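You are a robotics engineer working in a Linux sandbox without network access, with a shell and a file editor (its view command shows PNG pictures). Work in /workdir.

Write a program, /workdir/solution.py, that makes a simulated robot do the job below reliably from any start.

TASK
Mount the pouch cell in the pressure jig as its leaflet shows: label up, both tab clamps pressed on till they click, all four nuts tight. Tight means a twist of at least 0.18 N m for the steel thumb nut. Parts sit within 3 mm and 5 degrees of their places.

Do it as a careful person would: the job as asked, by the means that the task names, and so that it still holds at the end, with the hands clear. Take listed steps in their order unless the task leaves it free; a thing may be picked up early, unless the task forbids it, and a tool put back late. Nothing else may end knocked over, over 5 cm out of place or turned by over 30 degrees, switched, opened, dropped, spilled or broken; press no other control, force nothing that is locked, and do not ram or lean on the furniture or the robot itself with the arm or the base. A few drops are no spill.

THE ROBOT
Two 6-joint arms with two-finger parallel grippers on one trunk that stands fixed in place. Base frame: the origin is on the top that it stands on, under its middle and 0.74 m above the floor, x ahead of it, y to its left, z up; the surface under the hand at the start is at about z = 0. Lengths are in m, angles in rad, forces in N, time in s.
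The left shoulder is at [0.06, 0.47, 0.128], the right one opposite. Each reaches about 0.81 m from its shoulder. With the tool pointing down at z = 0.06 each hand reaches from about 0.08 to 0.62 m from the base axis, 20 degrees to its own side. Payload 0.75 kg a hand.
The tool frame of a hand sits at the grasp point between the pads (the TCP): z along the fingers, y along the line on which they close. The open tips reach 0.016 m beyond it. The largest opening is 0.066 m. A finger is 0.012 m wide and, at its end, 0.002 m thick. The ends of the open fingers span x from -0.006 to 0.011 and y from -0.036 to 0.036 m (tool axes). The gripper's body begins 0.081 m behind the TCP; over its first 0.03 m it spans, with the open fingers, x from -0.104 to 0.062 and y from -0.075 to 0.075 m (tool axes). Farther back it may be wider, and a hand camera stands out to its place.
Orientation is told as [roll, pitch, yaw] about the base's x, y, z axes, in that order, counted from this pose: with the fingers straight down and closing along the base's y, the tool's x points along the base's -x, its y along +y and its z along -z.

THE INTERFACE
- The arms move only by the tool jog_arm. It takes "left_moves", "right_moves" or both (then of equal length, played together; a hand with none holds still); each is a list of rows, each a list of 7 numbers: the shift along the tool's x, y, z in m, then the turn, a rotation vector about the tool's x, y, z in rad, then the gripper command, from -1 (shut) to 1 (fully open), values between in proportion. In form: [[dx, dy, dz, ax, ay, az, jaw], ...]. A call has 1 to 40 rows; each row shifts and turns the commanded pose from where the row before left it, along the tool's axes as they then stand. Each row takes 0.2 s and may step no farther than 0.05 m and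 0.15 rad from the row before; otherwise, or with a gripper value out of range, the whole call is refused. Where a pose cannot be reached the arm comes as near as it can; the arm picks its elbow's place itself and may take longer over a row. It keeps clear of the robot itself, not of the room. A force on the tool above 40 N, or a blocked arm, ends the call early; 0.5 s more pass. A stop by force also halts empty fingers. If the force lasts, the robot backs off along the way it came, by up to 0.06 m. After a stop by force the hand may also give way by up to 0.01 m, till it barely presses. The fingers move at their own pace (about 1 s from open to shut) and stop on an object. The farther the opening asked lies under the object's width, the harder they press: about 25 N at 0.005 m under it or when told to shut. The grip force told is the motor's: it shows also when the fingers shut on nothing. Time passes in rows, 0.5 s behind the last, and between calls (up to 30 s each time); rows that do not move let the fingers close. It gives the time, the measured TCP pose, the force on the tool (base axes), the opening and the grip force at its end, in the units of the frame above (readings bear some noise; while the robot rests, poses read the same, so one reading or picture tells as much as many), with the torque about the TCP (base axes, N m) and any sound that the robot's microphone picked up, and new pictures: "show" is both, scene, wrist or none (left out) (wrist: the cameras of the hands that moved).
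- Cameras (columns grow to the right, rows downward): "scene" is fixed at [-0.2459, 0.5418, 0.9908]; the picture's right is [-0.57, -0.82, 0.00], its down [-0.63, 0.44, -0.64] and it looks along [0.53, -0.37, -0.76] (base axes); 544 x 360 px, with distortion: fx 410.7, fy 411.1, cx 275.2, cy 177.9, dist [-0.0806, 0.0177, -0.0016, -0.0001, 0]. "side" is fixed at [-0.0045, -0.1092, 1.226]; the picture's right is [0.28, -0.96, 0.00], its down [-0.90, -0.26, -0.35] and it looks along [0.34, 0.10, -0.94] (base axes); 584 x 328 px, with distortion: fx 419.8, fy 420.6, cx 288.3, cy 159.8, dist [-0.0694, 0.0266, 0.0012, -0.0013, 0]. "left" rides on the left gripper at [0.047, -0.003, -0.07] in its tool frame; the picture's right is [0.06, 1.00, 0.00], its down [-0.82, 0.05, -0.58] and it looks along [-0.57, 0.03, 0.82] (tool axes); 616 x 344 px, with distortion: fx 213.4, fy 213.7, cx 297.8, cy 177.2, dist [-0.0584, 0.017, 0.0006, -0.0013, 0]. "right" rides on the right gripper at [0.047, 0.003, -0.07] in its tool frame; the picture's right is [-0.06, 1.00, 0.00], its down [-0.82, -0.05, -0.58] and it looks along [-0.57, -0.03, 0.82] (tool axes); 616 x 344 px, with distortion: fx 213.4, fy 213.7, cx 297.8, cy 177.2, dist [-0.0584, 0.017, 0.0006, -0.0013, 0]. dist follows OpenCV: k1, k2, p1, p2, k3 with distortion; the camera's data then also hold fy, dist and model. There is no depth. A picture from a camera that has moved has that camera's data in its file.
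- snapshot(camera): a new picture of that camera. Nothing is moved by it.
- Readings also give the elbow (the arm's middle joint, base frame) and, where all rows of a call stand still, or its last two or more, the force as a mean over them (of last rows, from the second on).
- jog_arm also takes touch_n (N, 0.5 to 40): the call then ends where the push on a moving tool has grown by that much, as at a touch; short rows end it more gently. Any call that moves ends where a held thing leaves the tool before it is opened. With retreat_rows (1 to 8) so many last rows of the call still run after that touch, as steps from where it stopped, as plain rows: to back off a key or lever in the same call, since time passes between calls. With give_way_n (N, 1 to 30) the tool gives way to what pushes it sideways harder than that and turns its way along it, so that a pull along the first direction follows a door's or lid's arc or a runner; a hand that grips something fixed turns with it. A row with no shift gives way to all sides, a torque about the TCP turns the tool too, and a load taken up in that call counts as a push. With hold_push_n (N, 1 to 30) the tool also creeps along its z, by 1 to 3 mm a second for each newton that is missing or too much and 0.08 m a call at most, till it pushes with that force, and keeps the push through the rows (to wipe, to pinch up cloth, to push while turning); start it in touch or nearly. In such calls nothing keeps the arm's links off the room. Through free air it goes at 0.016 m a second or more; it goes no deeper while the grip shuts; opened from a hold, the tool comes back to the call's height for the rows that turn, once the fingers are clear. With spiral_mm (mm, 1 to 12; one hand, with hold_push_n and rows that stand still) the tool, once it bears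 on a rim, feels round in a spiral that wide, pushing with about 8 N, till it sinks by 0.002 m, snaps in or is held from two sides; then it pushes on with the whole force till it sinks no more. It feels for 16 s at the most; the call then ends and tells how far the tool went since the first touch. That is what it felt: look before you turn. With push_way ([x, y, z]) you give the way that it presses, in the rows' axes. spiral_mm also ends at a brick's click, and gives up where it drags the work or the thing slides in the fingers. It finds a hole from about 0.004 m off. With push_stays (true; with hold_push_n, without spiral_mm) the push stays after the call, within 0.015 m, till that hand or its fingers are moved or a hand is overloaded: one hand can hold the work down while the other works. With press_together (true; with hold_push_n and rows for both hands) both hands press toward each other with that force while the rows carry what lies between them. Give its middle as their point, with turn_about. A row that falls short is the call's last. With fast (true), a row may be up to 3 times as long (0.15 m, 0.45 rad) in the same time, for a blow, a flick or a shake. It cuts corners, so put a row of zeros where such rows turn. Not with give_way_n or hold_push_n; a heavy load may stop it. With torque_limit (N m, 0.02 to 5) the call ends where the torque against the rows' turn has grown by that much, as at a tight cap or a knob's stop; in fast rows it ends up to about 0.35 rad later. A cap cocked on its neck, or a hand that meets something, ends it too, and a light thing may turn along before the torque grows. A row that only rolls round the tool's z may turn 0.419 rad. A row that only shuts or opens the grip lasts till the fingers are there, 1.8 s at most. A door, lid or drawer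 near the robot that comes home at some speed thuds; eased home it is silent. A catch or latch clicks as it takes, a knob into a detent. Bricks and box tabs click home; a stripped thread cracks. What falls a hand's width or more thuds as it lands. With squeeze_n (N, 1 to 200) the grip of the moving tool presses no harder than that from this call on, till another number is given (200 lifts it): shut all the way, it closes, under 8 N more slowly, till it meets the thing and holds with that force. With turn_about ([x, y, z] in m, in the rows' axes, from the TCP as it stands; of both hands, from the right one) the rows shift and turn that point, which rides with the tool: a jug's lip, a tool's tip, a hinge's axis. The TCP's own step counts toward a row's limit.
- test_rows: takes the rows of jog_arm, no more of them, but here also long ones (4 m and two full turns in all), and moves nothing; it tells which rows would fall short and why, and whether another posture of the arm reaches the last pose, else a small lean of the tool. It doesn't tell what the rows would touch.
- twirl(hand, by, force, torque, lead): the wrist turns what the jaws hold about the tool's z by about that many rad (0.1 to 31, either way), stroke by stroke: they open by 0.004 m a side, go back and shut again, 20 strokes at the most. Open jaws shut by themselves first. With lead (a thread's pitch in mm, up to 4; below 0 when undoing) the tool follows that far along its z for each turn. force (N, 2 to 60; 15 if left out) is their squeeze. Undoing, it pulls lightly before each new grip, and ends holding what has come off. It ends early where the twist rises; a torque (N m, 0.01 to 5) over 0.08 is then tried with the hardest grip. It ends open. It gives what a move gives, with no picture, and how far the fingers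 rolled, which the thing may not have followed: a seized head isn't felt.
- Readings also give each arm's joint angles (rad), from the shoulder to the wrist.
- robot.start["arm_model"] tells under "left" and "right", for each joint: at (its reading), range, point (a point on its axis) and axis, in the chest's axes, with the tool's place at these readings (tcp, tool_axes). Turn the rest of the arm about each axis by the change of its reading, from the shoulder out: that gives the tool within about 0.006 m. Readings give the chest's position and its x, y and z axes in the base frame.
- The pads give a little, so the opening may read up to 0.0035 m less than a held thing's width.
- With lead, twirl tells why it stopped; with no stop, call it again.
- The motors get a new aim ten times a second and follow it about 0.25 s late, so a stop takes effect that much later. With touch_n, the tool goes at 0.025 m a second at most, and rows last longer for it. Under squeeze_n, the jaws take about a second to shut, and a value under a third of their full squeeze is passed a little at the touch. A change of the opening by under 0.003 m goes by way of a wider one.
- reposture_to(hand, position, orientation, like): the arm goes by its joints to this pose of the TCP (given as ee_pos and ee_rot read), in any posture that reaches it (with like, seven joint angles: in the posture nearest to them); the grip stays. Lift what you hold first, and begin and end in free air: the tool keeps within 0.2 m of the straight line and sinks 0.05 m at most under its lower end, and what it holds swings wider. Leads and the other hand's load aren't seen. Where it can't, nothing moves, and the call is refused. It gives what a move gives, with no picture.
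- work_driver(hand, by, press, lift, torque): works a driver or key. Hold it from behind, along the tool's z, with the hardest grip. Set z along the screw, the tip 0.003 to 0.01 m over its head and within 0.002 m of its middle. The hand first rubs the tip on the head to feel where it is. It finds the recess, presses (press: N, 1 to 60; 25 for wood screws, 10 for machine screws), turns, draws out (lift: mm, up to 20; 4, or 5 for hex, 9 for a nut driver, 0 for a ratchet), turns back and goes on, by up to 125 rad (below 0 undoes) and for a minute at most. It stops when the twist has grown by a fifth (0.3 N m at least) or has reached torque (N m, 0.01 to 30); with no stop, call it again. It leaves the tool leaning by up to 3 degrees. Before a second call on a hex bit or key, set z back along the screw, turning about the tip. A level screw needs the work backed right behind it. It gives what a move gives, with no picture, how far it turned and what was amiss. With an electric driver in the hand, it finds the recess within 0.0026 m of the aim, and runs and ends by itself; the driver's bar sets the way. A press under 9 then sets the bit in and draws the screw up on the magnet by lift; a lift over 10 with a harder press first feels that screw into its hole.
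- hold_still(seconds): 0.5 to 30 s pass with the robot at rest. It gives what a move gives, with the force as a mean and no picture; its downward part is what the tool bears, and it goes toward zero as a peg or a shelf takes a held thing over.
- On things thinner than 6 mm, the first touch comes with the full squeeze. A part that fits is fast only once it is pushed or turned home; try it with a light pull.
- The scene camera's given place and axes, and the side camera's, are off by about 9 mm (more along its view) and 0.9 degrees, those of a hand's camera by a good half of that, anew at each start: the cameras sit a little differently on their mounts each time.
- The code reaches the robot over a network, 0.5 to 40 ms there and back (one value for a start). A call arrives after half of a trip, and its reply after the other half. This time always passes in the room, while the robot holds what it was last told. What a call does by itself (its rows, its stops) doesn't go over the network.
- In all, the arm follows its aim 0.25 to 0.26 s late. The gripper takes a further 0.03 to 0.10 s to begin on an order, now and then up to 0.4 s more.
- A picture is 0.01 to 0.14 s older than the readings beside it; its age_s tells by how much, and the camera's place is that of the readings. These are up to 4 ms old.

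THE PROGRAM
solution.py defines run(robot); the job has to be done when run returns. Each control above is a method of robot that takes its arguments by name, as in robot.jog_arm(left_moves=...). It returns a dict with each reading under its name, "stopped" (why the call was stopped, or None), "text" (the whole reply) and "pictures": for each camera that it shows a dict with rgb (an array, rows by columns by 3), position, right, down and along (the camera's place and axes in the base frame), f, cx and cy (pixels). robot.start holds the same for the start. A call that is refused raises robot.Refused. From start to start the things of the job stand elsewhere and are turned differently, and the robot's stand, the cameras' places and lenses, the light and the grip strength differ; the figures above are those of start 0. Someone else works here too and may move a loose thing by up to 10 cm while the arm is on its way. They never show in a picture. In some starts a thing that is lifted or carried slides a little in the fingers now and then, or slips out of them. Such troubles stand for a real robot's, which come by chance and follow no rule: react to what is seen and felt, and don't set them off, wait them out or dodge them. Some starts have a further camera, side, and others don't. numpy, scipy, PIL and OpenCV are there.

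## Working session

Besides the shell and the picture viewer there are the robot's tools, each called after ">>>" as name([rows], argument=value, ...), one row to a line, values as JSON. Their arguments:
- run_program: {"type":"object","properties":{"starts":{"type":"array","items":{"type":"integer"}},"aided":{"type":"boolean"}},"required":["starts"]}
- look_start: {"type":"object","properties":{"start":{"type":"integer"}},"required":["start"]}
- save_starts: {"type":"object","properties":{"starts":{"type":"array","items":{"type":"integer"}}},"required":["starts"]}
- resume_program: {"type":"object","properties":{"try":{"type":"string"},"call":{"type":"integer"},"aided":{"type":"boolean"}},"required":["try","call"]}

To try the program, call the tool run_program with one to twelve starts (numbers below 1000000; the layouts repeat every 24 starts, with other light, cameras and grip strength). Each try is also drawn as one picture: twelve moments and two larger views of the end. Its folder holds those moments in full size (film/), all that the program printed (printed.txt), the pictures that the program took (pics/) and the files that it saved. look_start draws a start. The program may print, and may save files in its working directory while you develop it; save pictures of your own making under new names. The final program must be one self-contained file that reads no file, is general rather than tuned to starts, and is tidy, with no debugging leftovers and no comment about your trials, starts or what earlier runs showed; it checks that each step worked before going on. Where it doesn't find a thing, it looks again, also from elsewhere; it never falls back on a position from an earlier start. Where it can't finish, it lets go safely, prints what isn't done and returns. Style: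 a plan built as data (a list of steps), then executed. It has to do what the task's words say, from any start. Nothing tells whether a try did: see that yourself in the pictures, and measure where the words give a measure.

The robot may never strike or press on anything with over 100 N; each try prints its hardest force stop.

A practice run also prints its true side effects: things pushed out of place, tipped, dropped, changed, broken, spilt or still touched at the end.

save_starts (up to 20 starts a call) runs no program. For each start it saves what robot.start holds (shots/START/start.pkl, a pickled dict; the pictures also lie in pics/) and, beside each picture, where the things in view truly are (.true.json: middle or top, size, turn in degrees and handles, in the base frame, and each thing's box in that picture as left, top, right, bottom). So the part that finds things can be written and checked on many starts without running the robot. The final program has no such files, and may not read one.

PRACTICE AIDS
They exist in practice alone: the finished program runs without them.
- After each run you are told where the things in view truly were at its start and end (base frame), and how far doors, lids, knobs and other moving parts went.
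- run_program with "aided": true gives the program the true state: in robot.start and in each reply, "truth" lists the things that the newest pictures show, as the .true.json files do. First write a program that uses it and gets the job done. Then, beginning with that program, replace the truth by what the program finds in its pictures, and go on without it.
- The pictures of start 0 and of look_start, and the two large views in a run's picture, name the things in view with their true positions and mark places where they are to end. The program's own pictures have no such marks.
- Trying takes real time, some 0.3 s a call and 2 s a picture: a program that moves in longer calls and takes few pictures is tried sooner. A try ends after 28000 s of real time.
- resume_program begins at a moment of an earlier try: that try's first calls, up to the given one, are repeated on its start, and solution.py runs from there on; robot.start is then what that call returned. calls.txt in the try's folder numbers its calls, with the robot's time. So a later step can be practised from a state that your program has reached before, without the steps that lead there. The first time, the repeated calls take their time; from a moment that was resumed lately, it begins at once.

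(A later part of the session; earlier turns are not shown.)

```bash
cd /workdir && cat src/70_job.py
```

```text
# ---------------------------------------------------------------- looking, taking and carrying

# Poses from which the table is surveyed: bearing and reach from the shoulder, height, turn, pitch and roll.
SURVEY = [(-0.4, 0.48, 0.16, 0.7, -0.3, 0), (-0.3, 0.36, 0.15, 0.7, -0.45, 0), (0.0, 0.36, 0.15, -0.7, -0.45, 0),
          (-0.5, 0.45, 0.18, -1.3, -0.1, 0.25), (-0.75, 0.42, 0.2, -2.2, -0.1, 0), (-1.1, 0.2, 0.15, 0, -0.45, 0),
          (-1.45, 0.33, 0.22, -0.3, -0.35, 0), (-1.3, 0.44, 0.16, -0.3, -0.45, 0), (-1.25, 0.5, 0.15, -0.4, -0.3, 0),
          (-1.2, 0.55, 0.18, -0.7, 0.15, 0), (-1.0, 0.55, 0.2, -0.7, 0.25, 0), (-0.8, 0.6, 0.15, 0, 0.3, 0),
          (-0.8, 0.55, 0.18, 0, 0.15, 0), (-1.0, 0.5, 0.18, 1.2, -0.1, -0.25), (-0.7, 0.42, 0.2, 2.7, -0.1, 0),
          (-0.75, 0.34, 0.17, 1.2, -0.2, 0.3), (-0.6, 0.2, 0.17, 0.4, -0.4, 0), (-0.8, 0.36, 0.3, 0, -0.15, 0)]

# Ways in which a part may have slid between the fingertips, in the tool frame; the first is not at all.
SLIDES = [frame((x * MM, 0, PINCH_DEPTH + z * MM), about(1, degrees * DEG)) @ frame((0, 0, -PINCH_DEPTH))
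          for degrees in (0, -12, 12, -26, 26) for x, z in ((0, 0), (-4, 0), (4, 0), (0, 4))]


class Handler:
    """Finds, takes and carries parts."""

    def __init__(self, robot):
        self.arm = Arm(robot)
        self.rig = self.arm.rig
        self.bench = None
        self.held = None        # the body between the fingers
        self.grip = None

    def tour(self, nudge=0.0):
        """Pictures of the whole work area; a nudge takes them from other places."""
        views = []
        for bearing, reach, height, turn, pitch, roll in SURVEY:
            place = self.rig.kinematics.shoulder * [1, 1, 0] + about(2, bearing) @ [reach - abs(nudge) / 15, 0, height]
            self.arm.swing(pointing_down(place, bearing + turn + nudge, pitch, roll))
            views.append(self.arm.look())
        return views

    def get_bearings(self):
        """Learns the errors of the arm and its camera, and where all things lie."""
        self.arm.resync()
        views = self.tour()
        self.rig.balance(views)
        matches = match_features(views)
        if calibrate(self.rig, views, matches) < 150:
            raise Trouble("the pictures of the table do not fit together")
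        self.bench = Bench(level_on_mat(self.rig, views), self.rig.kinematics.shoulder)
        self.bench.search(JIG, Evidence(views, *WORK_AREA), views)
        for jig in self.bench.loose(JIG):
            calibrate(self.rig, views, matches, (JIG.shape, fit(JIG.shape, jig.pose, views, [], doubt_of(2, 2, 2, 2))))
        self.bench = Bench(level_on_mat(self.rig, views), self.rig.kinematics.shoulder)
        self.take_stock(views)

    def take_stock(self, views):
        """Forgets the loose parts that are no longer where they were, and searches for all missing ones."""
        for body in [body for kind in KINDS[1:] for body in self.bench.loose(kind)]:
            if self.bench.shown(body, best_views(views, body.skin, 4)) < Bench.CONVINCING:
                self.bench.bodies.remove(body)
        evidence = Evidence(views, *WORK_AREA)
        for kind in KINDS:
            self.bench.search(kind, evidence, views)
            log(kind.name,[(b.middle[:2]/MM,round(b.score,2).__float__()) for b in self.bench.loose(kind)]) #DBG

    def raised(self, pose, height):
        """Poses that lead straight up to a height, drawn in where the reach ends."""
        poses = []
        for z in np.linspace(pose[2, 3], height, int(max(0, height - pose[2, 3]) / 0.03 + 1.9))[1:]:
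            pose = shifted(pose, (z - pose[2, 3]) * UP)
            inward = 5 * MM * unit((self.rig.kinematics.shoulder - pose[:3, 3]) * [1, 1, 0])
            pose = next((drawn for n in range(12) if self.rig.joints(drawn := shifted(pose, n * inward)) is not None),
                        pose)
            poses.append(pose)
        return poses

    def travel(self, goal):
        """Goes to a pose by the lowest way that leaves room round the hand and its load."""
        planner = Planner(self.rig, self.bench, self.held)
        start, gape = self.arm.tool, max(self.arm.opening, self.arm.jaws)
        load = self.held and inverse(self.grip.hold)
        ends = [(pose[:3, 3], planner.passage(pose, gape, load) - 3 * MM) for pose in (start, goal)]

        def clear(tool):
            needed = min(15 * MM, *(room + 0.25 * length(tool[:3, 3] - place) for place, room in ends))
            return planner.passage(tool, gape, load) > needed

        for height in (0.0, 0.08, 0.12, 0.16, 0.2):
            up, down = self.raised(start, height), [goal, *self.raised(goal, height)][::-1]
            across = np.linspace(self.arm.joints(up[-1]) if up else self.arm.q, self.arm.joints(down[0]), 25)
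            if all(clear(self.rig.tool(q)) for q in across):
                break
        corners = [*up, *up[-1:], *down[:-1][:1], *down]
        self.arm.swing(*corners, step=0.031 if self.held else 0.04)

    def look_round(self, body):
        """Three close pictures of a body from different sides."""
        self.arm.jaws = WIDEST
        poses = Planner(self.rig, self.bench, body).viewpoints()
        views = []
        for pose in sorted(poses, key=lambda pose: -self.arm.q[5] * self.rig.joints(pose)[5]):
            self.travel(pose)
            views.append(self.arm.look())
        return views

    def inspect(self, body):
        """Finds a loose body anew in close pictures; gives None if it is not there."""
        views = self.look_round(body)
        self.bench.bodies.remove(body)
        evidence = Evidence(views, body.middle[:2] - 0.05, body.middle[:2] + 0.05)
        free = length(evidence.places - body.middle[:2]) < 0.03
        found = max([self.bench.examine(body.kind, [body.pose], views, on_floor=False)]
                    + [self.bench.examine(body.kind, poses, views) for poses in evidence.proposals(body.kind, free, 1)],
                    key=lambda each: each.score)
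        log(' inspect',body.kind.name,found.middle/MM,'moved',(found.middle-body.middle)/MM,'lean %.0f score %.2f'%(lean(found.pose)/DEG,found.score));SHOW(views,found) #DBG
        if found.score < Bench.CONVINCING:
            return None
        self.bench.bodies.append(found)
        return found

    def find(self, kind):
        """A loose part of a kind, freshly seen; the table is surveyed again while none is."""
        for nudge in (None, 0.0, 0.2, -0.2):
            if nudge is not None:
                self.clear_off()
                self.take_stock(self.tour(nudge))
            for body in sorted(self.bench.loose(kind), key=lambda each: -each.score):
                if body := self.inspect(body):
                    return body
        raise Trouble(f"no loose {kind.name} is in sight")

    def clear_off(self):
        """Draws the empty hand up above everything."""
        if poses := self.raised(self.arm.tool, 0.17):
            self.arm.swing(*poses)
        self.arm.jaws = WIDEST

    def confirm(self, body):
        """Looks whether a body is still in its place, and sharpens its pose."""
        view = self.arm.look()
        blockers = self.bench.near(body.middle, 0.06, body)
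        pose = fit(body.kind.shape, body.pose, [view], blockers, doubt_of(2, 0.3, 0.5, 3))
        score = agreement(body.kind.shape, pose, [view], blockers)
        log('  confirm',(pose-body.pose)[:3,3]/MM,'%.2f'%score) #DBG
        body.pose = pose
        SHOW([view],body) #DBG
        if score < 0.5 * body.score:
            raise Trouble(f"the {body.kind.name} is no longer where it was")

    def take(self, body, grip):
        """Closes the fingers on a body and lifts it."""
        arm = self.arm
        arm.jaws = grip.gape
        self.travel(shifted(body.pose @ grip.taking, LIFT * UP))
        if abs(arm.opening - grip.gape) > 1.5 * MM:
            arm.open(grip.gape)
        self.confirm(body)
        arm.glide(shifted(body.pose @ grip.taking, 0.6 * LIFT * UP))
        arm.glide(shifted(body.pose @ grip.taking, 4 * MM * UP))
        self.confirm(body)
        around = body.pose @ grip.taking
        arm.settle(around, 0.7 * MM)
        if length(arm.miss(around)) > 4 * MM:
            raise Trouble(f"the fingers do not get down round the {body.kind.name}")
        arm.open(grip.width - SQUEEZE)
        grip.hold = grip.hold @ twist(untwist(inverse(around) @ arm.tool) * [1, 0, 1, 0, 1, 0])
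        self.held, self.grip = body, grip
        log('  closed %.1f %.1fN'%(arm.opening/MM,arm.reply['left_gripper_force'])) #DBG
        if not self.holding():
            raise Trouble(f"the fingers have not closed on the {body.kind.name} as they should")
        arm.glide(*self.raised(arm.tool, arm.tool[2, 3] + 0.9 * LIFT))
        self.check_hold(arm.look())

    def holding(self):
        return -4.5 * MM < self.arm.opening - self.grip.width < 2.5 * MM

    def check_hold(self, view):
        """Measures how the held part sits in the fingers; gives the angle by which it has turned in them."""
        body, grip, shape = self.held, self.grip, self.held.kind.shape
        if not self.holding():
            raise Trouble(f"the fingers do not hold the {body.kind.name} as they should")
        found = []
        for slide in SLIDES:
            pose = fit(shape, view.tool @ slide @ inverse(grip.hold), [view], [], doubt_of(2, 1, 4, 4), (8, 4, 2, 2))
            found.append((agreement(shape, pose, [view], []), pose))
            if found[0][0] > min(0.8 * body.score, 0.5):
                break
        score, pose = clearly_best(found)
        d=untwist(grip.hold@inverse(view.tool)@pose);log('  hold',d[:3]/MM,d[3:]/DEG,'%.2f/%.2f n%d'%(score,found[0][0],len(found)),'open %.1f'%(self.arm.opening/MM),NCALL);SHOW([view],Body(body.kind,pose)) #DBG
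        if score < 0.7 * Bench.CONVINCING:
            raise Trouble(f"the {body.kind.name} is not to be seen in the fingers")
        before, grip.hold = grip.hold, inverse(pose) @ view.tool
        body.pose, body.score = pose, score
        return length(untwist(inverse(before) @ grip.hold)[3:])

    def let_go(self, slack, rise=LIFT):
        """Opens the fingers a little and draws them off upward."""
        self.held.pose = self.arm.tool @ inverse(self.grip.hold)
        self.held = None
        self.arm.open(self.grip.width + slack)
        self.arm.glide(*self.raised(self.arm.tool, self.arm.tool[2, 3] + rise), step=12 * MM)

    def set_down(self):
        """Puts the held part on a free place."""
        for _ in range(3):
            end = Planner(self.rig, self.bench, self.held).landing(self.grip)
            self.travel(shifted(end @ self.grip.hold, LIFT * UP))
            if self.check_hold(self.arm.look()) < 4 * DEG:
                break
        self.arm.glide(shifted(end @ self.grip.hold, 6 * MM * UP))
        self.arm.push(end @ self.grip.hold)
        self.let_go(12 * MM)

    def fetch(self, kind, seat):
        """Gets a part into the fingers, square for its seat; awkward ones are first set down handily."""
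        body = self.find(kind)
        for _ in range(4):
            planner = Planner(self.rig, self.bench, body)
            direct = planner.choose([(seat @ spin, 0) for spin in kind.spins()], True)
            detour = None if direct and direct.cost < 6 else planner.detour()
            log(' plan',direct and round(direct.cost,1),detour and (round(detour.cost,1).item(),round(lean(body.pose@detour.hold)/DEG))) #DBG
            if direct and (not detour or direct.cost < detour.cost + 4):
                return self.take(body, direct)
            if not detour:
                break
            self.take(body, detour)
            self.set_down()
            body = self.inspect(body) or self.find(kind)
        body.score = 0.0
        raise Trouble(f"there is no way to grip the {kind.name}")

    def recover(self):
        """Gets the hand empty and above everything after an attempt that went wrong."""
        arm = self.arm
        if self.bench:
            self.bench.mishaps.append(arm.goal)
        if self.held:
            self.held.pose = arm.tool @ inverse(self.grip.hold)
            if not self.holding():
                self.held.pose = self.bench.laid_flat(self.held.kind, self.held.pose)
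                self.held = None
        if not self.held:
            arm.open(arm.opening + 8 * MM)
        for pose in self.raised(arm.tool, 0.16)[-1:]:
            arm.push(pose, 10 * MM)
        arm.resync()
        if self.held:
            self.set_down()
        self.clear_off()
```

```bash
cd /workdir && cat src/80_mount.py && cat src/90_run.py
```

```text
# ---------------------------------------------------------------- mounting

NUDGES = MM * np.vstack([np.zeros((2, 3)), 0.7 * spokes(4), 1.4 * spokes(6)])
GUIDE_MOUTH = 19.5 * MM     # from this height over the base the guides lead a pad or the cell down
BLADE = 9 * MM
LEAD_IN = 3.5 * MM          # the bare tip of a post, over which a nut slides
PITCH = 1.25 * MM
# Ways in which the jig may have been pushed; the first is not at all.
SHOVES = [frame(offset, about(2, degrees * DEG))
          for degrees in (0, -7, 7) for offset in MM * np.vstack([np.zeros(3), 8 * spokes(6)])]
WOUND = 2.75                # how far the wrist rolls either way in a stroke


class Fitter(Handler):
    """Mounts parts on the jig."""

    def __init__(self, robot):
        super().__init__(robot)
        self.unsure = None          # the part last brought to the jig and its seat, till it is seen to sit there
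        self.idle_torques = []      # what the wrist took to turn nuts that ran freely

    @property
    def jig(self):
        for jig in self.bench.loose(JIG):
            return jig
        raise Trouble("the jig is not in sight")

    def mounted(self, kind, place):
        return next((body for body in self.bench.bodies if body.kind is kind and body.seat is not None
                     and length(body.seat[:2, 3] - MM * np.array(place[:2])) < 5 * MM), None)

    def refit_jig(self, views):
        """Follows the jig by its own edges and those of the parts on it; tells whether the pictures show it."""
        jig = self.jig
        riders = [body for body in self.bench.bodies if body.seat is not None]
        whole = Shape(*JIG.shape.pieces, *[piece.moved(body.seat) for body in riders for piece in body.kind.shape.pieces])
        blockers = self.bench.near(jig.middle, 0.1, jig, *riders)

        def fitted(start, doubt):
            pose = fit(whole, start, views, blockers, doubt, (8, 4, 2))
            return agreement(whole, pose, views, blockers), pose

        sliding, rocking = doubt_of(2, 0.01, 0.01, 1.5), doubt_of(2, 2, 2, 1.5)
        score, pose = fitted(jig.pose, sliding)
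        s0=score #DBG
        if score < 1.5 * Bench.CONVINCING:
            score, pose = clearly_best([(score, pose), *[fitted(jig.pose @ shove, sliding) for shove in SHOVES[1:]]])
        s1=score #DBG
        score, pose = clearly_best([(score, pose), fitted(pose, rocking)])
        d=untwist(inverse(jig.pose)@pose);log('  jig',d[:3]/MM,d[3:]/DEG,'%.2f %.2f %.2f'%(s0,s1,score)) #DBG
        if score > Bench.CONVINCING:
            jig.pose = pose
        for body in riders:
            body.pose = jig.pose @ body.seat
        return score > Bench.CONVINCING

    def recover(self):
        """Empties the hand, then makes sure of the jig, which may have been pushed."""
        super().recover()
        for nudge in (0.0, 0.2, -0.2) if self.bench else ():
            if self.bench.loose(JIG) and self.refit_jig(self.look_round(self.jig)):
                break
            views, before = self.tour(nudge), self.bench.loose(JIG)
            self.bench.bodies = [body for body in self.bench.bodies if body.kind is not JIG]
            self.bench.search(JIG, Evidence(views, *WORK_AREA), views)
            self.bench.bodies += [] if self.bench.loose(JIG) else before

    def over(self, seat, height):
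        """The tool pose that has the held part so high over its seat."""
        return self.jig.pose @ shifted(seat, height * UP) @ self.grip.hold

    def height_over(self, seat):
        return (inverse(self.jig.pose @ seat) @ self.arm.tool @ inverse(self.grip.hold))[2, 3]

    def sight(self):
        """Measures the held part and the jig in one picture, and gives that picture."""
        view = self.arm.look()
        self.check_hold(view)
        if lean(self.grip.hold) > 14 * DEG:
            raise Trouble(f"the {self.held.kind.name} has turned too far in the fingers")
        bare = in_sight(view, self.jig.skin, [(self.held.kind.shape, self.held.pose)])[1].mean()
        log('  bare %.2f'%bare) #DBG
        if bare > 0.2 and not self.refit_jig([view]):
            raise Trouble("the jig is not where it was")
        return view

    def bring(self, kind, place, mouth, release=0.0):
        """Fetches a part and holds it just over the mouth of its place; gives the seat with the turn chosen."""
        self.fetch(kind, self.jig.pose @ frame(MM * np.array(place) + release * UP))
        seat = shifted(inverse(self.jig.pose) @ self.grip.end, -release * UP)
        self.unsure = self.held, seat
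        among_posts = abs(place[1]) < 45
        above = self.over(seat, (POST_HEIGHT + 22 - place[2]) * MM if among_posts else mouth + 30 * MM)
        behind = above @ frame((-20 * MM, 0, 0))
        self.travel(behind if among_posts and self.rig.joints(behind) is not None else above)
        view = self.sight()
        if kind is NUT:
            post = self.jig.pose @ frame(seat[:3, 3] * [1, 1, 0])
            tip = fit(post_tip_shape(), post, [view], [(NUT.shape, self.held.pose)], doubt_of(1.5, 0.01, 0.01, 0.01))
            seat = shifted(seat, (inverse(post) @ tip)[:3, 3])
            log('  post',(inverse(post) @ tip)[:3, 3]/MM,'%.2f'%agreement(post_tip_shape(),tip,[view],[]),NCALL) #DBG
        self.arm.glide(shifted(self.over(seat, 0), (self.arm.tool - self.over(seat, 0))[2, 3] * UP),
                       self.over(seat, mouth + 7 * MM))
        self.check_hold(self.arm.look())
        return seat

    def enter(self, seat, mouth, depth):
        """Lowers the held part by some depth into the mouth of its seat; from the rim it lifts and tries beside."""
        for nudge in NUDGES:
            aimed = shifted(seat, nudge)
            self.arm.settle(self.over(aimed, mouth + 2 * MM), 0.7 * MM)
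            self.arm.push(self.over(aimed, mouth - depth))
            log('   enter',nudge[:2]/MM,self.arm.miss(self.over(seat, mouth - depth))/MM,self.arm.reply['left_ft_force']) #DBG
            if self.height_over(seat) < mouth - 0.4 * depth and length(self.arm.miss(self.over(seat, 0))[:2]) < 4 * MM:
                return
            self.arm.push(self.over(seat, mouth + 7 * MM))
            self.sight()
        raise Trouble(f"the {self.held.kind.name} does not go onto its seat")

    def sits(self, body, seat, views):
        """Whether pictures show a body on its seat; where they show it near there, that becomes its pose."""
        self.refit_jig(views)
        shape, blockers = body.kind.shape, self.bench.near(self.jig.middle, 0.1, body)
        pose = fit(shape, self.jig.pose @ seat, views, blockers, doubt_of(2, 2, 3, 3))
        score = agreement(shape, pose, views, blockers)
        off = inverse(self.jig.pose @ seat) @ pose
        d=untwist(off);log(' VERIFY',len(views),d[:3]/MM,d[3:]/DEG,'%.2f'%score,NCALL);SHOW(views,Body(body.kind,pose)) #DBG
        if score < Bench.CONVINCING:
            return False
        body.pose, body.score = pose, score
        askew = length(rotvec(off[:3, :3])) if body.kind.period else lean(off)
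        return (length(off[:2, 3]) < 2.3 * MM and abs(off[2, 3]) < 2.5 * MM
                and askew < max(3.2 * DEG, 2 * MM / shape.size))

    def verify(self, body, seat):
        """Books a body as mounted if it is seen on its seat, at a glance or from all round."""
        self.arm.open(WIDEST)
        body.seat = None
        if (self.sits(body, seat, [self.arm.look()])
                or self.sits(body, seat, self.look_round(Body(body.kind, self.jig.pose @ seat)))):
            body.seat, body.pose, self.unsure = seat, self.jig.pose @ seat, None
        return body.seat is not None

    def sits_after_all(self):
        """Whether the part of an attempt that went wrong has come to sit on its place nonetheless."""
        return self.unsure is not None and self.unsure[0] in self.bench.bodies and self.verify(*self.unsure)

    def press_down(self, body, seat, depth):
        """Presses on the middle of a body with the shut fingertips, aiming that far under its top."""
        top = body.kind.shape.skin[:, 2].max()
        touch = (self.jig.pose @ seat @ pointing_down(top * UP, heading(self.grip.hold) + np.pi)
                 @ frame(-FINGERTIP))
        self.arm.open(4 * MM)
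        self.travel(shifted(touch, 30 * MM * UP))
        self.arm.glide(shifted(touch, 10 * MM * UP))
        self.arm.push(shifted(touch, -depth * UP), 2 * MM)
        log('   pressed',self.arm.miss(touch)/MM,self.arm.reply['left_ft_force']) #DBG
        self.arm.push(shifted(touch, 70 * MM * UP), 10 * MM)

    def lay_in(self, kind, place):
        """Lays a pad or the cell between the guides."""
        if self.sits_after_all():
            return
        release = GUIDE_MOUTH - place[2] * MM
        seat = self.bring(kind, place, release + 8 * MM, release)
        body = self.held
        self.arm.settle(self.over(seat, release + 6 * MM), 0.6 * MM)
        self.arm.push(self.over(seat, release))
        log('   laid',self.arm.miss(self.over(seat,release))/MM,self.arm.reply['left_ft_force']) #DBG
        self.let_go(4 * MM, 80 * MM)
        if self.verify(body, seat):
            return
        if length((body.pose - self.jig.pose @ seat)[:2, 3]) < 3 * MM:
            self.press_down(body, seat, 2 * MM)
        if not self.verify(body, seat):
            raise Trouble(f"the {kind.name} does not lie flat between the guides")

    def clicked(self):
        """Whether a catch was heard to take, and not to let go again."""
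        return [sound for sound in self.arm.sounds if sound in ("snap", "click", "pop")][-1:] not in ([], ["pop"])

    def clip_on(self, kind, place):
        """Presses a clamp onto its terminal till it clicks."""
        if self.clicked() and self.sits_after_all():
            return
        self.arm.sounds.clear()
        seat = self.bring(kind, place, BLADE)
        body = self.held
        self.enter(seat, BLADE, 5 * MM)
        for depth in MM * np.array([2.5, 4, 5.5]):
            self.arm.push(self.over(seat, -depth), 2 * MM)
            log('   clip',depth/MM,self.arm.miss(self.over(seat,0))/MM,self.arm.reply['left_ft_force']) #DBG
            if self.clicked():
                break
        self.let_go(8 * MM, 50 * MM)
        for depth in MM * np.array([4, 7]):
            if not self.clicked():
                self.press_down(body, seat, depth)
        if not self.clicked() or not self.verify(body, seat):
            raise Trouble(f"the {kind.name} has not clicked onto its terminal")

    def thread_on(self, kind, place):
        """Lowers a plate or a spring down the posts."""
        if self.sits_after_all():
            return
        mouth = (POST_HEIGHT - place[2]) * MM
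        seat = self.bring(kind, place, mouth)
        body = self.held
        self.enter(seat, mouth, 7 * MM)
        self.arm.push(self.over(seat, 0), 5 * MM)
        log('   down',self.arm.miss(self.over(seat,0))/MM,self.arm.reply['left_ft_force']) #DBG
        if self.height_over(seat) > 4 * MM:
            raise Trouble(f"the {kind.name} does not go all the way down")
        self.let_go(7 * MM, mouth + 20 * MM)
        if not self.verify(body, seat):
            raise Trouble(f"the {kind.name} does not sit on its place")

    def round_nut(self, nut, start, end, pitch=0.0):
        """Joint angles that take the fingers round a nut, from one angle of the wrist to another."""
        def tool(yaw, sunk):
            return (nut.pose @ pointing_down(MM * np.array(NUT_PINCH.point) - sunk * UP, yaw)
                    @ frame((-NUT_PINCH.ahead * MM, 0, -PINCH_DEPTH)))

        straight = self.rig.kinematics.bearing(nut.middle) - heading(nut.pose)
        straight -= self.arm.joints(tool(straight, 0))[5]
        return [self.arm.joints(tool(straight + angle, pitch * (start - angle) / (2 * np.pi)))
                for angle in np.linspace(start, end, int(abs(end - start) / 0.4) + 2)]

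    def spot_nut(self, nut):
        """Finds a nut on its post anew, and with it the axis to turn about."""
        view = self.arm.look()
        self.refit_jig([view])
        seen = fit(NUT.shape, nut.pose, [view], [], doubt_of(2, 1, 0.3, 1), (10, 5, 2))
        score = agreement(NUT.shape, seen, [view], [])
        off = (inverse(nut.pose) @ seen)[:3, 3]
        log('   nut',off/MM,'z %.1f %.2f'%((nut.seat[2,3]+off[2])/MM,score),NCALL,TRUTH(self,nut));SHOW([view],Body(NUT,seen)) #DBG
        if score < 0.7 * Bench.CONVINCING or length(off[:2]) > 4 * MM:
            raise Trouble("the nut is not to be seen on its post")
        nut.seat = shifted(nut.seat, 0.5 * off[2] * UP)
        nut.pose = self.jig.pose @ nut.seat @ frame(off * [1, 1, 0])

    def wind_back(self, nut):
        self.arm.jaws = (NUT_PINCH.width + 9) * MM
        self.arm.follow(self.round_nut(nut, self.arm.q[5], WOUND), before=1, fast=True)
        self.spot_nut(nut)

    def turn_nut(self, nut, angle):
        """Grips a nut and turns it on; gives the torque that this takes at the end."""
        arm = self.arm
        regrip = arm.jaws > NUT_PINCH.width * MM
        arm.jaws = NUT_PINCH.width * MM - SQUEEZE
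        arm.follow(self.round_nut(nut, arm.q[5], arm.q[5] - angle, PITCH), before=2 * regrip, after=2, fast=True)
        sunk = frame(-PITCH * angle / (2 * np.pi) * UP)
        nut.seat, nut.pose = nut.seat @ sunk, nut.pose @ sunk
        log('   turn %.1f z %.1f T %.3f lag %.1f op %.1f'%(angle,nut.seat[2,3]/MM,arm.wrist_torque,(arm.q[5]-arm.aim[5])*1e3,arm.opening/MM),carry(inverse(arm.tool),nut.middle)/MM,arm.reply['left_ft_force']) #DBG
        if abs(arm.opening - (NUT_PINCH.width - 1) * MM) > 3 * MM:
            raise Trouble("the fingers have lost the nut")
        return arm.wrist_torque

    def reach_nut(self, nut):
        """Brings the open fingers, wound back, round a nut on its post."""
        arm = self.arm
        arm.jaws = (NUT_PINCH.width + 14) * MM
        self.travel(shifted(self.rig.tool(self.round_nut(nut, WOUND, WOUND)[0]), LIFT * UP))
        self.spot_nut(nut)
        around = self.rig.tool(self.round_nut(nut, WOUND, WOUND)[0])
        arm.glide(shifted(around, 16 * MM * UP))
        arm.glide(around)
        arm.settle(around, MM)
        self.spot_nut(nut)

    def screw_on(self, kind, place):
        """Sets a nut on its post and runs it down till it all but touches the top plate."""
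        self.sits_after_all()
        nut = self.mounted(kind, place)
        if nut and self.verify(nut, nut.seat):
            self.reach_nut(nut)
        else:
            seat = self.bring(kind, (*place[:2], POST_HEIGHT - LEAD_IN / MM), LEAD_IN)
            self.enter(seat, LEAD_IN, 4.5 * MM)
            nut, self.held, self.unsure = self.held, None, None
            nut.seat, nut.pose = frame((*MM * np.array(place[:2]), seat[2, 3])), self.jig.pose @ seat
        for _ in range(14):
            left = 2 * np.pi * (nut.seat[2, 3] - (place[2] + 0.5) * MM) / PITCH
            if left < 1:
                break
            if self.arm.q[5] < 1 - WOUND:
                self.wind_back(nut)
            self.idle_torques.append(self.turn_nut(nut, min(left, self.arm.q[5] + WOUND)))
            if self.idle_torques[-1] > np.median(self.idle_torques) + 0.1:
                break
        else:
            raise Trouble("the nut does not run down its post")
        self.leave_nut()

    def leave_nut(self):
        self.arm.open((NUT_PINCH.width + 12) * MM)
        self.arm.push(shifted(self.arm.tool, LIFT * UP), 10 * MM)

    def tighten(self, place, twist_wanted):
        """Turns a nut on in short strokes till two in a row have met that twist beyond the wrist's friction."""
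        nut = self.mounted(NUT, place)
        self.reach_nut(nut)
        twists = [0.0]
        angle = 0.4
        for _ in range(40):
            if self.arm.q[5] - angle < -WOUND:
                self.wind_back(nut)
            twists.append(self.turn_nut(nut, angle) - np.median(self.idle_torques))
            if min(twists[-2:]) >= twist_wanted:
                self.arm.open((NUT_PINCH.width + 12) * MM);self.spot_nut(nut) #DBG
                return self.leave_nut()
            angle = np.clip((twist_wanted - twists[-1]) / 0.1, 0.2, 1.5)
        raise Trouble("the nut does not get tight")


# ---------------------------------------------------------------- the plan

SNUG, TIGHT = 0.12, 0.25    # N m; the job asks for 0.18, and the readings are rough
ATTEMPTS = 5


@dataclass
class Step:
    words: str
    action: object      # a method of Fitter; it raises Trouble unless it sees or feels that it has worked
    arguments: tuple = ()


def build_plan():
    """The steps in the leaflet's order; places are in mm from the middle of the cell's bed."""
    posts = list(enumerate(POSTS, 1))
    return [
        Step("look the table over", Fitter.get_bearings),
        Step("lay in the lower pad", Fitter.lay_in, (PAD, (0, 0, 0))),
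        Step("lay in the cell, label up", Fitter.lay_in, (CELL, (0, 0, 8))),
        Step("press on the red clamp", Fitter.clip_on, (RED_CLAMP, (16, -68.5, 13.5))),
        Step("press on the black clamp", Fitter.clip_on, (BLACK_CLAMP, (-16, -68.5, 13.5))),
        Step("lay in the upper pad", Fitter.lay_in, (PAD, (0, 0, 18))),
        Step("put on the pressure plate", Fitter.thread_on, (PRESSURE_PLATE, (0, 0, 26))),
        *[Step(f"put on spring {n}", Fitter.thread_on, (SPRING, (*post, 34.5))) for n, post in posts],
        Step("put on the top plate", Fitter.thread_on, (TOP_PLATE, (0, 0, 64))),
        *[Step(f"screw on nut {n}", Fitter.screw_on, (NUT, (*post, 72))) for n, post in posts],
        *[Step(f"snug nut {n}", Fitter.tighten, (post, SNUG)) for n, post in posts],
        *[Step(f"tighten nut {n}", Fitter.tighten, (post, TIGHT)) for n, post in posts],
    ]


def succeeds(robot, words, action, *arguments):
    try:
        action(*arguments)
    except (Trouble, robot.Refused) as trouble:
        print(f"{words}: {trouble}")
        log('TROUBLE',words,trouble,NCALL,[f.name for f in traceback.extract_tb(trouble.__traceback__)][1:]) #DBG
        return False
    return True


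def carry_out(robot, fitter, step):
    """Tries a step till it has worked; after each failure the hand is emptied and drawn clear."""
    for _ in range(ATTEMPTS):
        if succeeds(robot, step.words, step.action, fitter, *step.arguments):
            return True
        if not any(succeeds(robot, "get clear", fitter.recover) for _ in range(3)):
            break
    return False


def run(robot):
    fitter = Fitter(robot)
    steps = build_plan()
    steps = BEGIN(fitter, steps) #DBG
    while steps and carry_out(robot, fitter, steps[0]):
        steps.pop(0)
        DONE(fitter, steps) #DBG
    succeeds(robot, "draw the hand clear", fitter.clear_off)
    print("Not done: " + "; ".join(step.words for step in steps) if steps else "The cell is mounted.")
```

```bash
cd /workdir && cat src/40_fit.py src/45_search.py
```

```text
# ---------------------------------------------------------------- fitting shapes to pictures

@dataclass
class Edges:
    """What was met on search lines across a shape's visible edge points."""
    points: np.ndarray
    pixels: np.ndarray
    across: np.ndarray      # each line's direction in the picture
    slopes: np.ndarray      # pixels along the line per shift and turn of the shape
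    offsets: np.ndarray     # where on the line the picture has edges
    support: np.ndarray     # how clear each of them is, with the right colour inside
    pull: np.ndarray        # the same, but less where that colour goes on outside


def in_sight(view, points, blockers):
    """Pixels of points, and which of them none of the (shape, pose) blockers hides."""
    pixels, seen = view.pixels(points)
    ahead = unit(points - view.eye)
    for shape, pose in blockers:
        away = pose[:3, 3] - view.eye
        near = seen & (away @ away - (ahead @ away) ** 2 < shape.size ** 2)
        if near.any():
            back = inverse(pose)
            seen[near] = ~shape.hides(carry(back, points[near]), carry(back, view.eye))
    return pixels, seen


def find_edges(view, shape, pose, blockers, reach):
    """Searches `reach` pixels either way across each visible edge point."""
    eye = carry(inverse(pose), view.eye)
    outline = shape.outline(eye)
    points = carry(pose, outline)
    pixels, seen = in_sight(view, points, [(shape, pose), *blockers])
    normals = np.cross(unit(outline - eye), shape.tangents)
    seen &= length(normals) > 0.2
    if not seen.any():
        return None
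    outward = np.where((normals * (outline - shape.middles)).sum(1, keepdims=True) < 0, -1, 1)
    contour = (np.einsum("nij,nj->ni", shape.flanks, eye - outline).prod(1) < 0)[seen, None]
    points, pixels, normals = points[seen], pixels[seen], (outward * normals)[seen] @ pose[:3, :3].T
    across = normals @ view.camera[:3, :2]
    gain = view.rig.lens[0, 0] / ((points - view.eye) @ view.camera[:3, 2] * length(across))
    slopes = gain[:, None] * np.c_[normals, np.cross(points - pose[:3, 3], normals)]

    across = unit(across)
    steps = np.arange(-2 * reach - 3, 2 * reach + 4) / 2
    lanes = (across[:, ::-1] * [-1, 1])[:, None] * np.array([-1.0, 0, 1])[:, None]
    strips = view.sample((pixels[:, None] + lanes)[:, :, None] + across[:, None, None] * steps[:, None])
    profile = strips.mean(1)
    change = ((profile[:, 3:-1] - profile[:, 1:-3]) ** 2 - (strips[:, 2] - strips[:, 0])[:, 2:-2] ** 2).mean(2)
    strength = np.sqrt(np.maximum(change, 0))
    before, peak, after = strength[:, :-2], strength[:, 1:-1], strength[:, 2:]
    offsets = steps[3:-3] + np.clip(0.25 * (after - before) / np.maximum(2 * peak - before - after, 1e-6), -1, 1)
    contrast = (peak / (2.5 + 0.04 * profile[:, 3:-3].mean(2))) ** 2 * (peak > before) * (peak >= after)
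    painted = likeness(view.rig.hsv(profile), shape.paints[seen, None])
    support = contrast / (1 + contrast) * (0.25 + 0.75 * np.where(
        contour, painted[:, :-6], np.maximum(painted[:, :-6], painted[:, 6:])))
    return Edges(points, pixels, across, slopes, offsets, support, support * (1 - 0.65 * painted[:, 6:]))


def edges_in(views, shape, pose, blockers, reach):
    return [edges for view in views if (edges := find_edges(view, shape, pose, blockers, reach))]


def doubt_of(sideways_mm, up_mm, tilt_deg, turn_deg):
    """Covariance of a pose, as shift and turn in base axes."""
    return np.diag(np.r_[MM * np.array([sideways_mm, sideways_mm, up_mm]),
                         DEG * np.array([tilt_deg, tilt_deg, turn_deg])] ** 2)


def fit(shape, pose, views, blockers, doubt, reaches=(6, 3, 2)):
    """The pose near the given one at which the shape's edges lie on those of the pictures."""
    guess, firmness = pose, np.linalg.inv(doubt)
    for reach in reaches:
        found = edges_in(views, shape, pose, blockers, reach)
        if not found:
            break
        slopes, offsets, pull = (np.vstack([getattr(edges, name) for edges in found])
                                 for name in ("slopes", "offsets", "pull"))
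        strayed = np.r_[(pose - guess)[:3, 3], rotvec(pose[:3, :3] @ guess[:3, :3].T)]
        change = np.zeros(6)
        for width in np.geomspace(reach / 2, max(0.5, reach / 6), 8):
            shares = pull * np.exp(-0.5 * ((offsets - (slopes @ change)[:, None]) / width) ** 2)
            total = shares.sum(1) + 1e-9
            weighted = slopes.T * total / (total + 0.3) / (2 * width) ** 2
            change = np.linalg.solve(weighted @ slopes + firmness,
                                     weighted @ ((shares * offsets).sum(1) / total) - firmness @ strayed)
        pose = frame(pose[:3, 3] + change[:3], rot(change[3:]) @ pose[:3, :3])
    return pose


def edge_agreement(shape, pose, views, blockers):
    """How well the pictures show the shape's edges at a pose, from 0 to 1."""
    found = edges_in(views, shape, pose, blockers, 2)
    met = sum((edges.support * np.exp(-0.5 * (edges.offsets / 0.8) ** 2)).max(1).sum() for edges in found)
    return met / max(30, 5 + sum(len(edges.points) for edges in found))


def agreement(shape, pose, views, blockers):
    """How well the pictures show the shape's edges and colours at a pose, from 0 to 1."""
    names, numbers = np.unique(shape.colours, return_inverse=True)
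    channels = np.array([list(COLOURS).index(name) for name in names])
    counts, right = np.full(len(names), 1e-6), np.zeros(len(names))
    for view in views:
        pixels, seen = in_sight(view, carry(pose, shape.spots), [(shape, pose), *blockers])
        column, row = pixels[seen].round().astype(int).T
        counts += np.bincount(numbers[seen], minlength=len(names))
        right += np.bincount(numbers[seen], view.tints[row, column, channels[numbers[seen]]] / 255, len(names))
    coloured = np.exp(np.average(np.log(0.1 + 0.9 * right / counts), weights=np.sqrt(counts)))
    return coloured * edge_agreement(shape, pose, views, blockers)


def clearly_best(found):
    """The first of some (score, pose) pairs, unless another one is clearly better."""
    best = max(found, key=first)
    return best if best[0] > 1.25 * found[0][0] else found[0]


def calibrate(rig, views, matches, anchor=None):
    """Finds the joint and mount errors under which the rays of matched features meet.

    An anchor, a (shape, pose) of known size, fixes the scale better. Gives the number of features that agree.
    """
    first, second, rays_a, rays_b = matches
    marks = []
    for view in views if anchor else []:
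        if edges := find_edges(view, *anchor, [], 2):
            best = np.argmax(edges.pull / (1 + edges.offsets ** 2), axis=1)[:, None]
            clear = np.take_along_axis(edges.support, best, 1)[:, 0] > 0.5
            pixels = edges.pixels + edges.across * np.take_along_axis(edges.offsets, best, 1)
            marks.append((view, edges.points[clear], pixels[clear], edges.across[clear]))

    def misses(errors):
        rig.adopt(errors[:12])
        for each in views:
            each.place()
        cameras = np.array([each.camera for each in views])
        a = np.einsum("nij,nj->ni", cameras[first, :3, :3], rays_a)
        b = np.einsum("nij,nj->ni", cameras[second, :3, :3], rays_b)
        base = cameras[second, :3, 3] - cameras[first, :3, 3]
        across_a, across_b = np.cross(base, a), np.cross(base, b)
        gaps = [rig.lens[0, 0] * (across_a * b).sum(1) / np.hypot(length(across_a), length(across_b))]
        for each, points, seen_at, across in marks:
            image = carry(each.projection @ twist(errors[12:]), points)
            gaps.append(0.4 * ((image[:, :2] / image[:, 2:] - seen_at) * across).sum(1))
        return np.concatenate(gaps)

    doubt = np.array([0.002, 0.03, 0.03, 0.06, 0.05, 0.05] + [0.004] * 3 + [0.007] * 3 + [0.1] * 6)
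    errors = np.r_[rig.errors, np.zeros(6)]
    for scale in [*np.geomspace(12, 0.35, 0 if anchor else 16), *[0.35] * 5]:
        miss = misses(errors)
        slope = np.array([misses(errors + step) - miss for step in 1e-6 * np.eye(18)]) / 1e-6
        weighted = slope / (scale * (1 + (miss / (2 * scale)) ** 2)) ** 2
        errors = errors - np.linalg.solve(weighted @ slope.T + np.diag(doubt ** -2),
                                          weighted @ miss + errors / doubt ** 2)
    return np.count_nonzero(np.abs(misses(errors)[:len(first)]) < 0.6)


# ---------------------------------------------------------------- searching

class Evidence:
    """For a grid of points over the table: how far the views agree on each colour there."""

    CELL, LAYER, LAYERS, RIM = 2 * MM, 3 * MM, 14, 50

    def __init__(self, views, low, high):
        self.low = np.array(low)
        columns, rows = ((np.array(high) - low) / self.CELL).astype(int) + 1
        self.places = self.low + self.CELL * np.dstack(np.meshgrid(range(columns), range(rows)))
        sums = np.zeros((self.LAYERS, rows, columns, len(COLOURS)), np.float32)
        for view in views:
            steepness = np.maximum(-view.rig.pixel_rays @ np.float32(view.camera[2, :3]), 0)
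            weight = (view.open_pixels() > 0) * steepness ** 4 * np.float32(0.25 / view.eye[2]) ** 2
            planes = view.tints * weight[..., None]
            for level, layer in enumerate(sums):
                grid = [[self.CELL, 0, low[0]], [0, self.CELL, low[1]], [0, 0, level * self.LAYER], [0, 0, 1]]
                layer += cv2.warpPerspective(planes, view.projection @ grid, (columns, rows),
                                             flags=cv2.INTER_LINEAR | cv2.WARP_INVERSE_MAP)
        total = sums[..., list(COLOURS).index("mirror")] / 255 + 0.02
        self.shares = {colour: np.pad(np.uint8(sums[..., i] / total), [(0, 0)] + 2 * [(self.RIM, self.RIM)])
                       for i, colour in enumerate(COLOURS)}

    def mean(self, colour, points):
        """For each place: the mean share of the colour at these offsets from it."""
        rows, columns = self.places.shape[:2]
        total = np.zeros((rows, columns), np.uint16)
        for x, y, z in np.round(points / [self.CELL, self.CELL, self.LAYER]).astype(int) + [self.RIM, self.RIM, 0]:
            total += self.shares[colour][min(max(z, 0), self.LAYERS - 1), y:y + rows, x:x + columns]
        return total / np.float32(255 * len(points))

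    def match(self, shape, pose):
        """For each place: how like the shape, lying so, the colours are."""
        seen = ~shape.hides(shape.spots, carry(inverse(pose), 10 * UP))
        spots, colours = carry(pose, shape.spots[seen]), shape.colours[seen]
        names, counts = np.unique(colours, return_counts=True)
        weights = np.float32(counts ** 0.3 / (counts ** 0.3).sum())
        score = np.prod([(self.mean(name, thinned(spots[colours == name], 50)) + 0.02) ** weight
                         for name, weight in zip(names, weights)], axis=0)
        outline, main = carry(pose, shape.skin), names[counts.argmax()]
        around = outline[np.argmax(outline @ spokes(12).T, axis=0)] + 7 * MM * spokes(12)
        around[:, 2] = outline[:, 2].max()
        return score if main == "metal" else score * (1 - 0.8 * self.mean(main, around))

    def proposals(self, kind, free, count):
        """Groups of likely poses at the `count` likeliest of the free places."""
        peaks = []
        for rest, floor in itertools.product(kind.rests(), (0.0, MAT_TOP)):
            pose = shifted(rest, floor * UP)
            score = cv2.GaussianBlur(self.match(kind.shape, pose), (0, 0), 0.6) * free
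            for _ in range(count):
                _, best, _, (x, y) = cv2.minMaxLoc(score)
                peaks.append((best, self.places[y, x], shifted(pose, [*self.places[y, x], 0])))
                cv2.circle(score, (x, y), 7, 0, -1)
        groups = []
        for best, place, pose in sorted(peaks, key=lambda peak: -peak[0]):
            poses = next((poses for middle, poses in groups if length(middle - place) < 14 * MM), None)
            if poses is not None:
                poses.append(pose)
            elif best > 0.15:
                groups.append((place, [pose]))
        return [poses for _, poses in groups[:count]]

    def mat_poses(self):
        """Both ways in which the mat can lie on the largest patch of its colour."""
        blue = cv2.morphologyEx(np.uint8(self.mean("mat", MAT_TOP * UP[None]) > 0.5), cv2.MORPH_OPEN, np.ones((5, 5)))
        outlines = cv2.findContours(blue, cv2.RETR_EXTERNAL, cv2.CHAIN_APPROX_SIMPLE)[0]
        if not outlines:
            raise Trouble("the kit mat is not in sight")
        middle, (width, depth), degrees = cv2.minAreaRect(max(outlines, key=cv2.contourArea))
        return [frame([*(self.low + self.CELL * np.array(middle)), 0],
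                      about(2, (degrees + 90 * (width > depth) + flip) * DEG)) for flip in (0, 180)]


def thinned(points, count):
    return points[np.random.default_rng(0).permutation(len(points))[:count]]


@dataclass(eq=False)
class Body:
    kind: Kind
    pose: np.ndarray
    score: float = 0.0
    seat: np.ndarray = None     # once mounted, its pose on the jig

    @property
    def middle(self):
        return carry(self.pose, self.kind.shape.middle)

    @property
    def skin(self):
        return carry(self.pose, self.kind.shape.skin)

    def distance(self, points):
        return self.kind.shape.distance(carry(inverse(self.pose), points))


class Bench:
    """What is known to lie where."""

    CONVINCING = 0.2

    def __init__(self, mat, shoulder):
        self.mat, self.shoulder = mat, shoulder
        self.bodies = [mat, Body(Kind("robot", 1, robot_shape(shoulder), 2 * np.pi), np.eye(4))]
        self.mishaps = []       # tool poses that were aimed for when something went wrong

    def loose(self, kind):
        return [body for body in self.bodies if body.kind is kind and body.seat is None]

    def near(self, place, reach, *but):
        """(shape, pose) of the bodies that come within reach of a place."""
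        return [(body.kind.shape, body.pose) for body in self.bodies
                if body not in but and length((body.pose[:3, 3] - place)[:2]) < reach + body.kind.shape.size]

    def shown(self, body, views):
        return agreement(body.kind.shape, body.pose, views, self.near(body.middle, 0.06, body))

    def floor(self, points):
        """The height of the table, the mat or the arm's foot under points."""
        return MAT_TOP * ((np.abs(carry(inverse(self.mat.pose), points)[..., :2]) < MAT_HALF).all(-1)
                          | (((points - self.shoulder) @ spokes(8).T).max(-1) < FOOT_HALF))

    def hover(self, kind, pose):
        """How far a part at this pose is above what it should rest on."""
        skin = carry(pose, kind.shape.skin)
        floor = np.min([self.floor(skin + 2 * MM * aside) for aside in spokes(4)], axis=0)
        return (skin[:, 2] - floor).min() - kind.foot

    def laid_flat(self, kind, pose):
        """The nearest pose in which the part lies in one of its usual ways."""
        ups = [pose[:3, :3] @ kind.lying(*way)[2, :3] for way in kind.ways]
        middle = carry(pose, kind.shape.middle)
        pose = frame(middle, rot(np.cross(max(ups, key=lambda up: up[2]), UP))) @ shifted(pose, -middle)
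        return shifted(pose, -self.hover(kind, pose) * UP)

    def plausible(self, kind, pose, others):
        """From 0 to 1: whether a part at this pose rests on the floor or on others, and is not sunk into them."""
        skin = carry(pose, kind.shape.skin)
        gaps = np.min([skin[:, 2] + MM, *(shape.distance(carry(inverse(at), skin)) for shape, at in others)], axis=0)
        hover = min(self.hover(kind, pose), max(gaps.min(), 0))
        return ((gaps < -1.5 * MM).mean() < 0.3) / (1 + (hover / (5 * MM)) ** 2)

    def examine(self, kind, poses, views, on_floor=True):
        """The resting body that fits best when starting from the first few different ones among the poses."""
        others = self.near(poses[0][:3, 3], 0.06)
        distinct, found = [], []
        for pose in poses:
            pose = shifted(pose, -on_floor * self.hover(kind, pose) * UP)
            if len(distinct) < 1 + 2 * len(kind.ways) and not any(alike(kind, pose, other) for other in distinct):
                distinct.append(pose)
        for pose in distinct:
            free = kind.righted(fit(kind.shape, pose, views, others, doubt_of(5, 2.5, 8, 12)))
            flat = fit(kind.shape, self.laid_flat(kind, free), views, others, doubt_of(3, 0.3, 0.4, 8), (3, 2))
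            for fitted, credit in ((free, 0.93), (flat, 1.0)):
                credit *= self.plausible(kind, fitted, others)
                found.append(Body(kind, kind.righted(fitted), credit * agreement(kind.shape, fitted, views, others)))
        return max(found, key=lambda body: body.score)

    def search(self, kind, evidence, views):
        """Adds those of a kind that are still missing, as far as the views show them."""
        missing = kind.count - sum(body.kind is kind for body in self.bodies)
        if not missing:
            return
        free = np.ones(evidence.places.shape[:2], np.uint8)
        for body in self.bodies:
            for piece in body.kind.shape.pieces[body.kind is MAT:]:
                cells = (carry(body.pose, piece.points)[:, :2] - evidence.low) / evidence.CELL
                cv2.fillConvexPoly(free, cv2.convexHull(cells.round().astype(np.int32)), 0)
        found = [self.examine(kind, poses, best_views(views, carry(poses[0], kind.shape.spots), 4))
                 for poses in evidence.proposals(kind, free, missing + 2)]
        self.last=found #DBG
        for body in sorted(found, key=lambda body: -body.score):
            free = all(other.distance(body.middle[None])[0] > 2 * MM for other in self.bodies if other.kind is not MAT)
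            if missing and free and body.score > self.CONVINCING:
                self.bodies.append(body)
                missing -= 1


def alike(kind, pose, other):
    turn = inverse(other) @ pose
    angle = length(rotvec(turn[:3, :3])) if kind.period else length(turn[:3, 2] - UP)
    return length(carry(turn, kind.shape.middle) - kind.shape.middle) < 8 * MM and angle < 20 * DEG


def best_views(views, points, count):
    def worth(view):
        return view.pixels(points)[1].mean() * view.eye[2] / length(view.eye - points.mean(0)) ** 3

    return sorted(views, key=worth)[-count:]


def level_on_mat(rig, views):
    """Finds the mat and shifts the frame so that the table under it lies level at height zero."""
    poses = [fit(MAT.shape, pose, views, [], doubt_of(5, 8, 1.5, 1), (12, 6, 3, 2))
             for pose in Evidence(views, *WORK_AREA).mat_poses()]
    seen = max(poses, key=lambda pose: agreement(MAT.shape, pose, views, []))
    level = frame(seen[:3, 3] * [1, 1, 0], about(2, heading(seen)))
    rig.stand = level @ inverse(seen) @ rig.stand
    for view in views:
        view.place()
    return Body(MAT, level)
```

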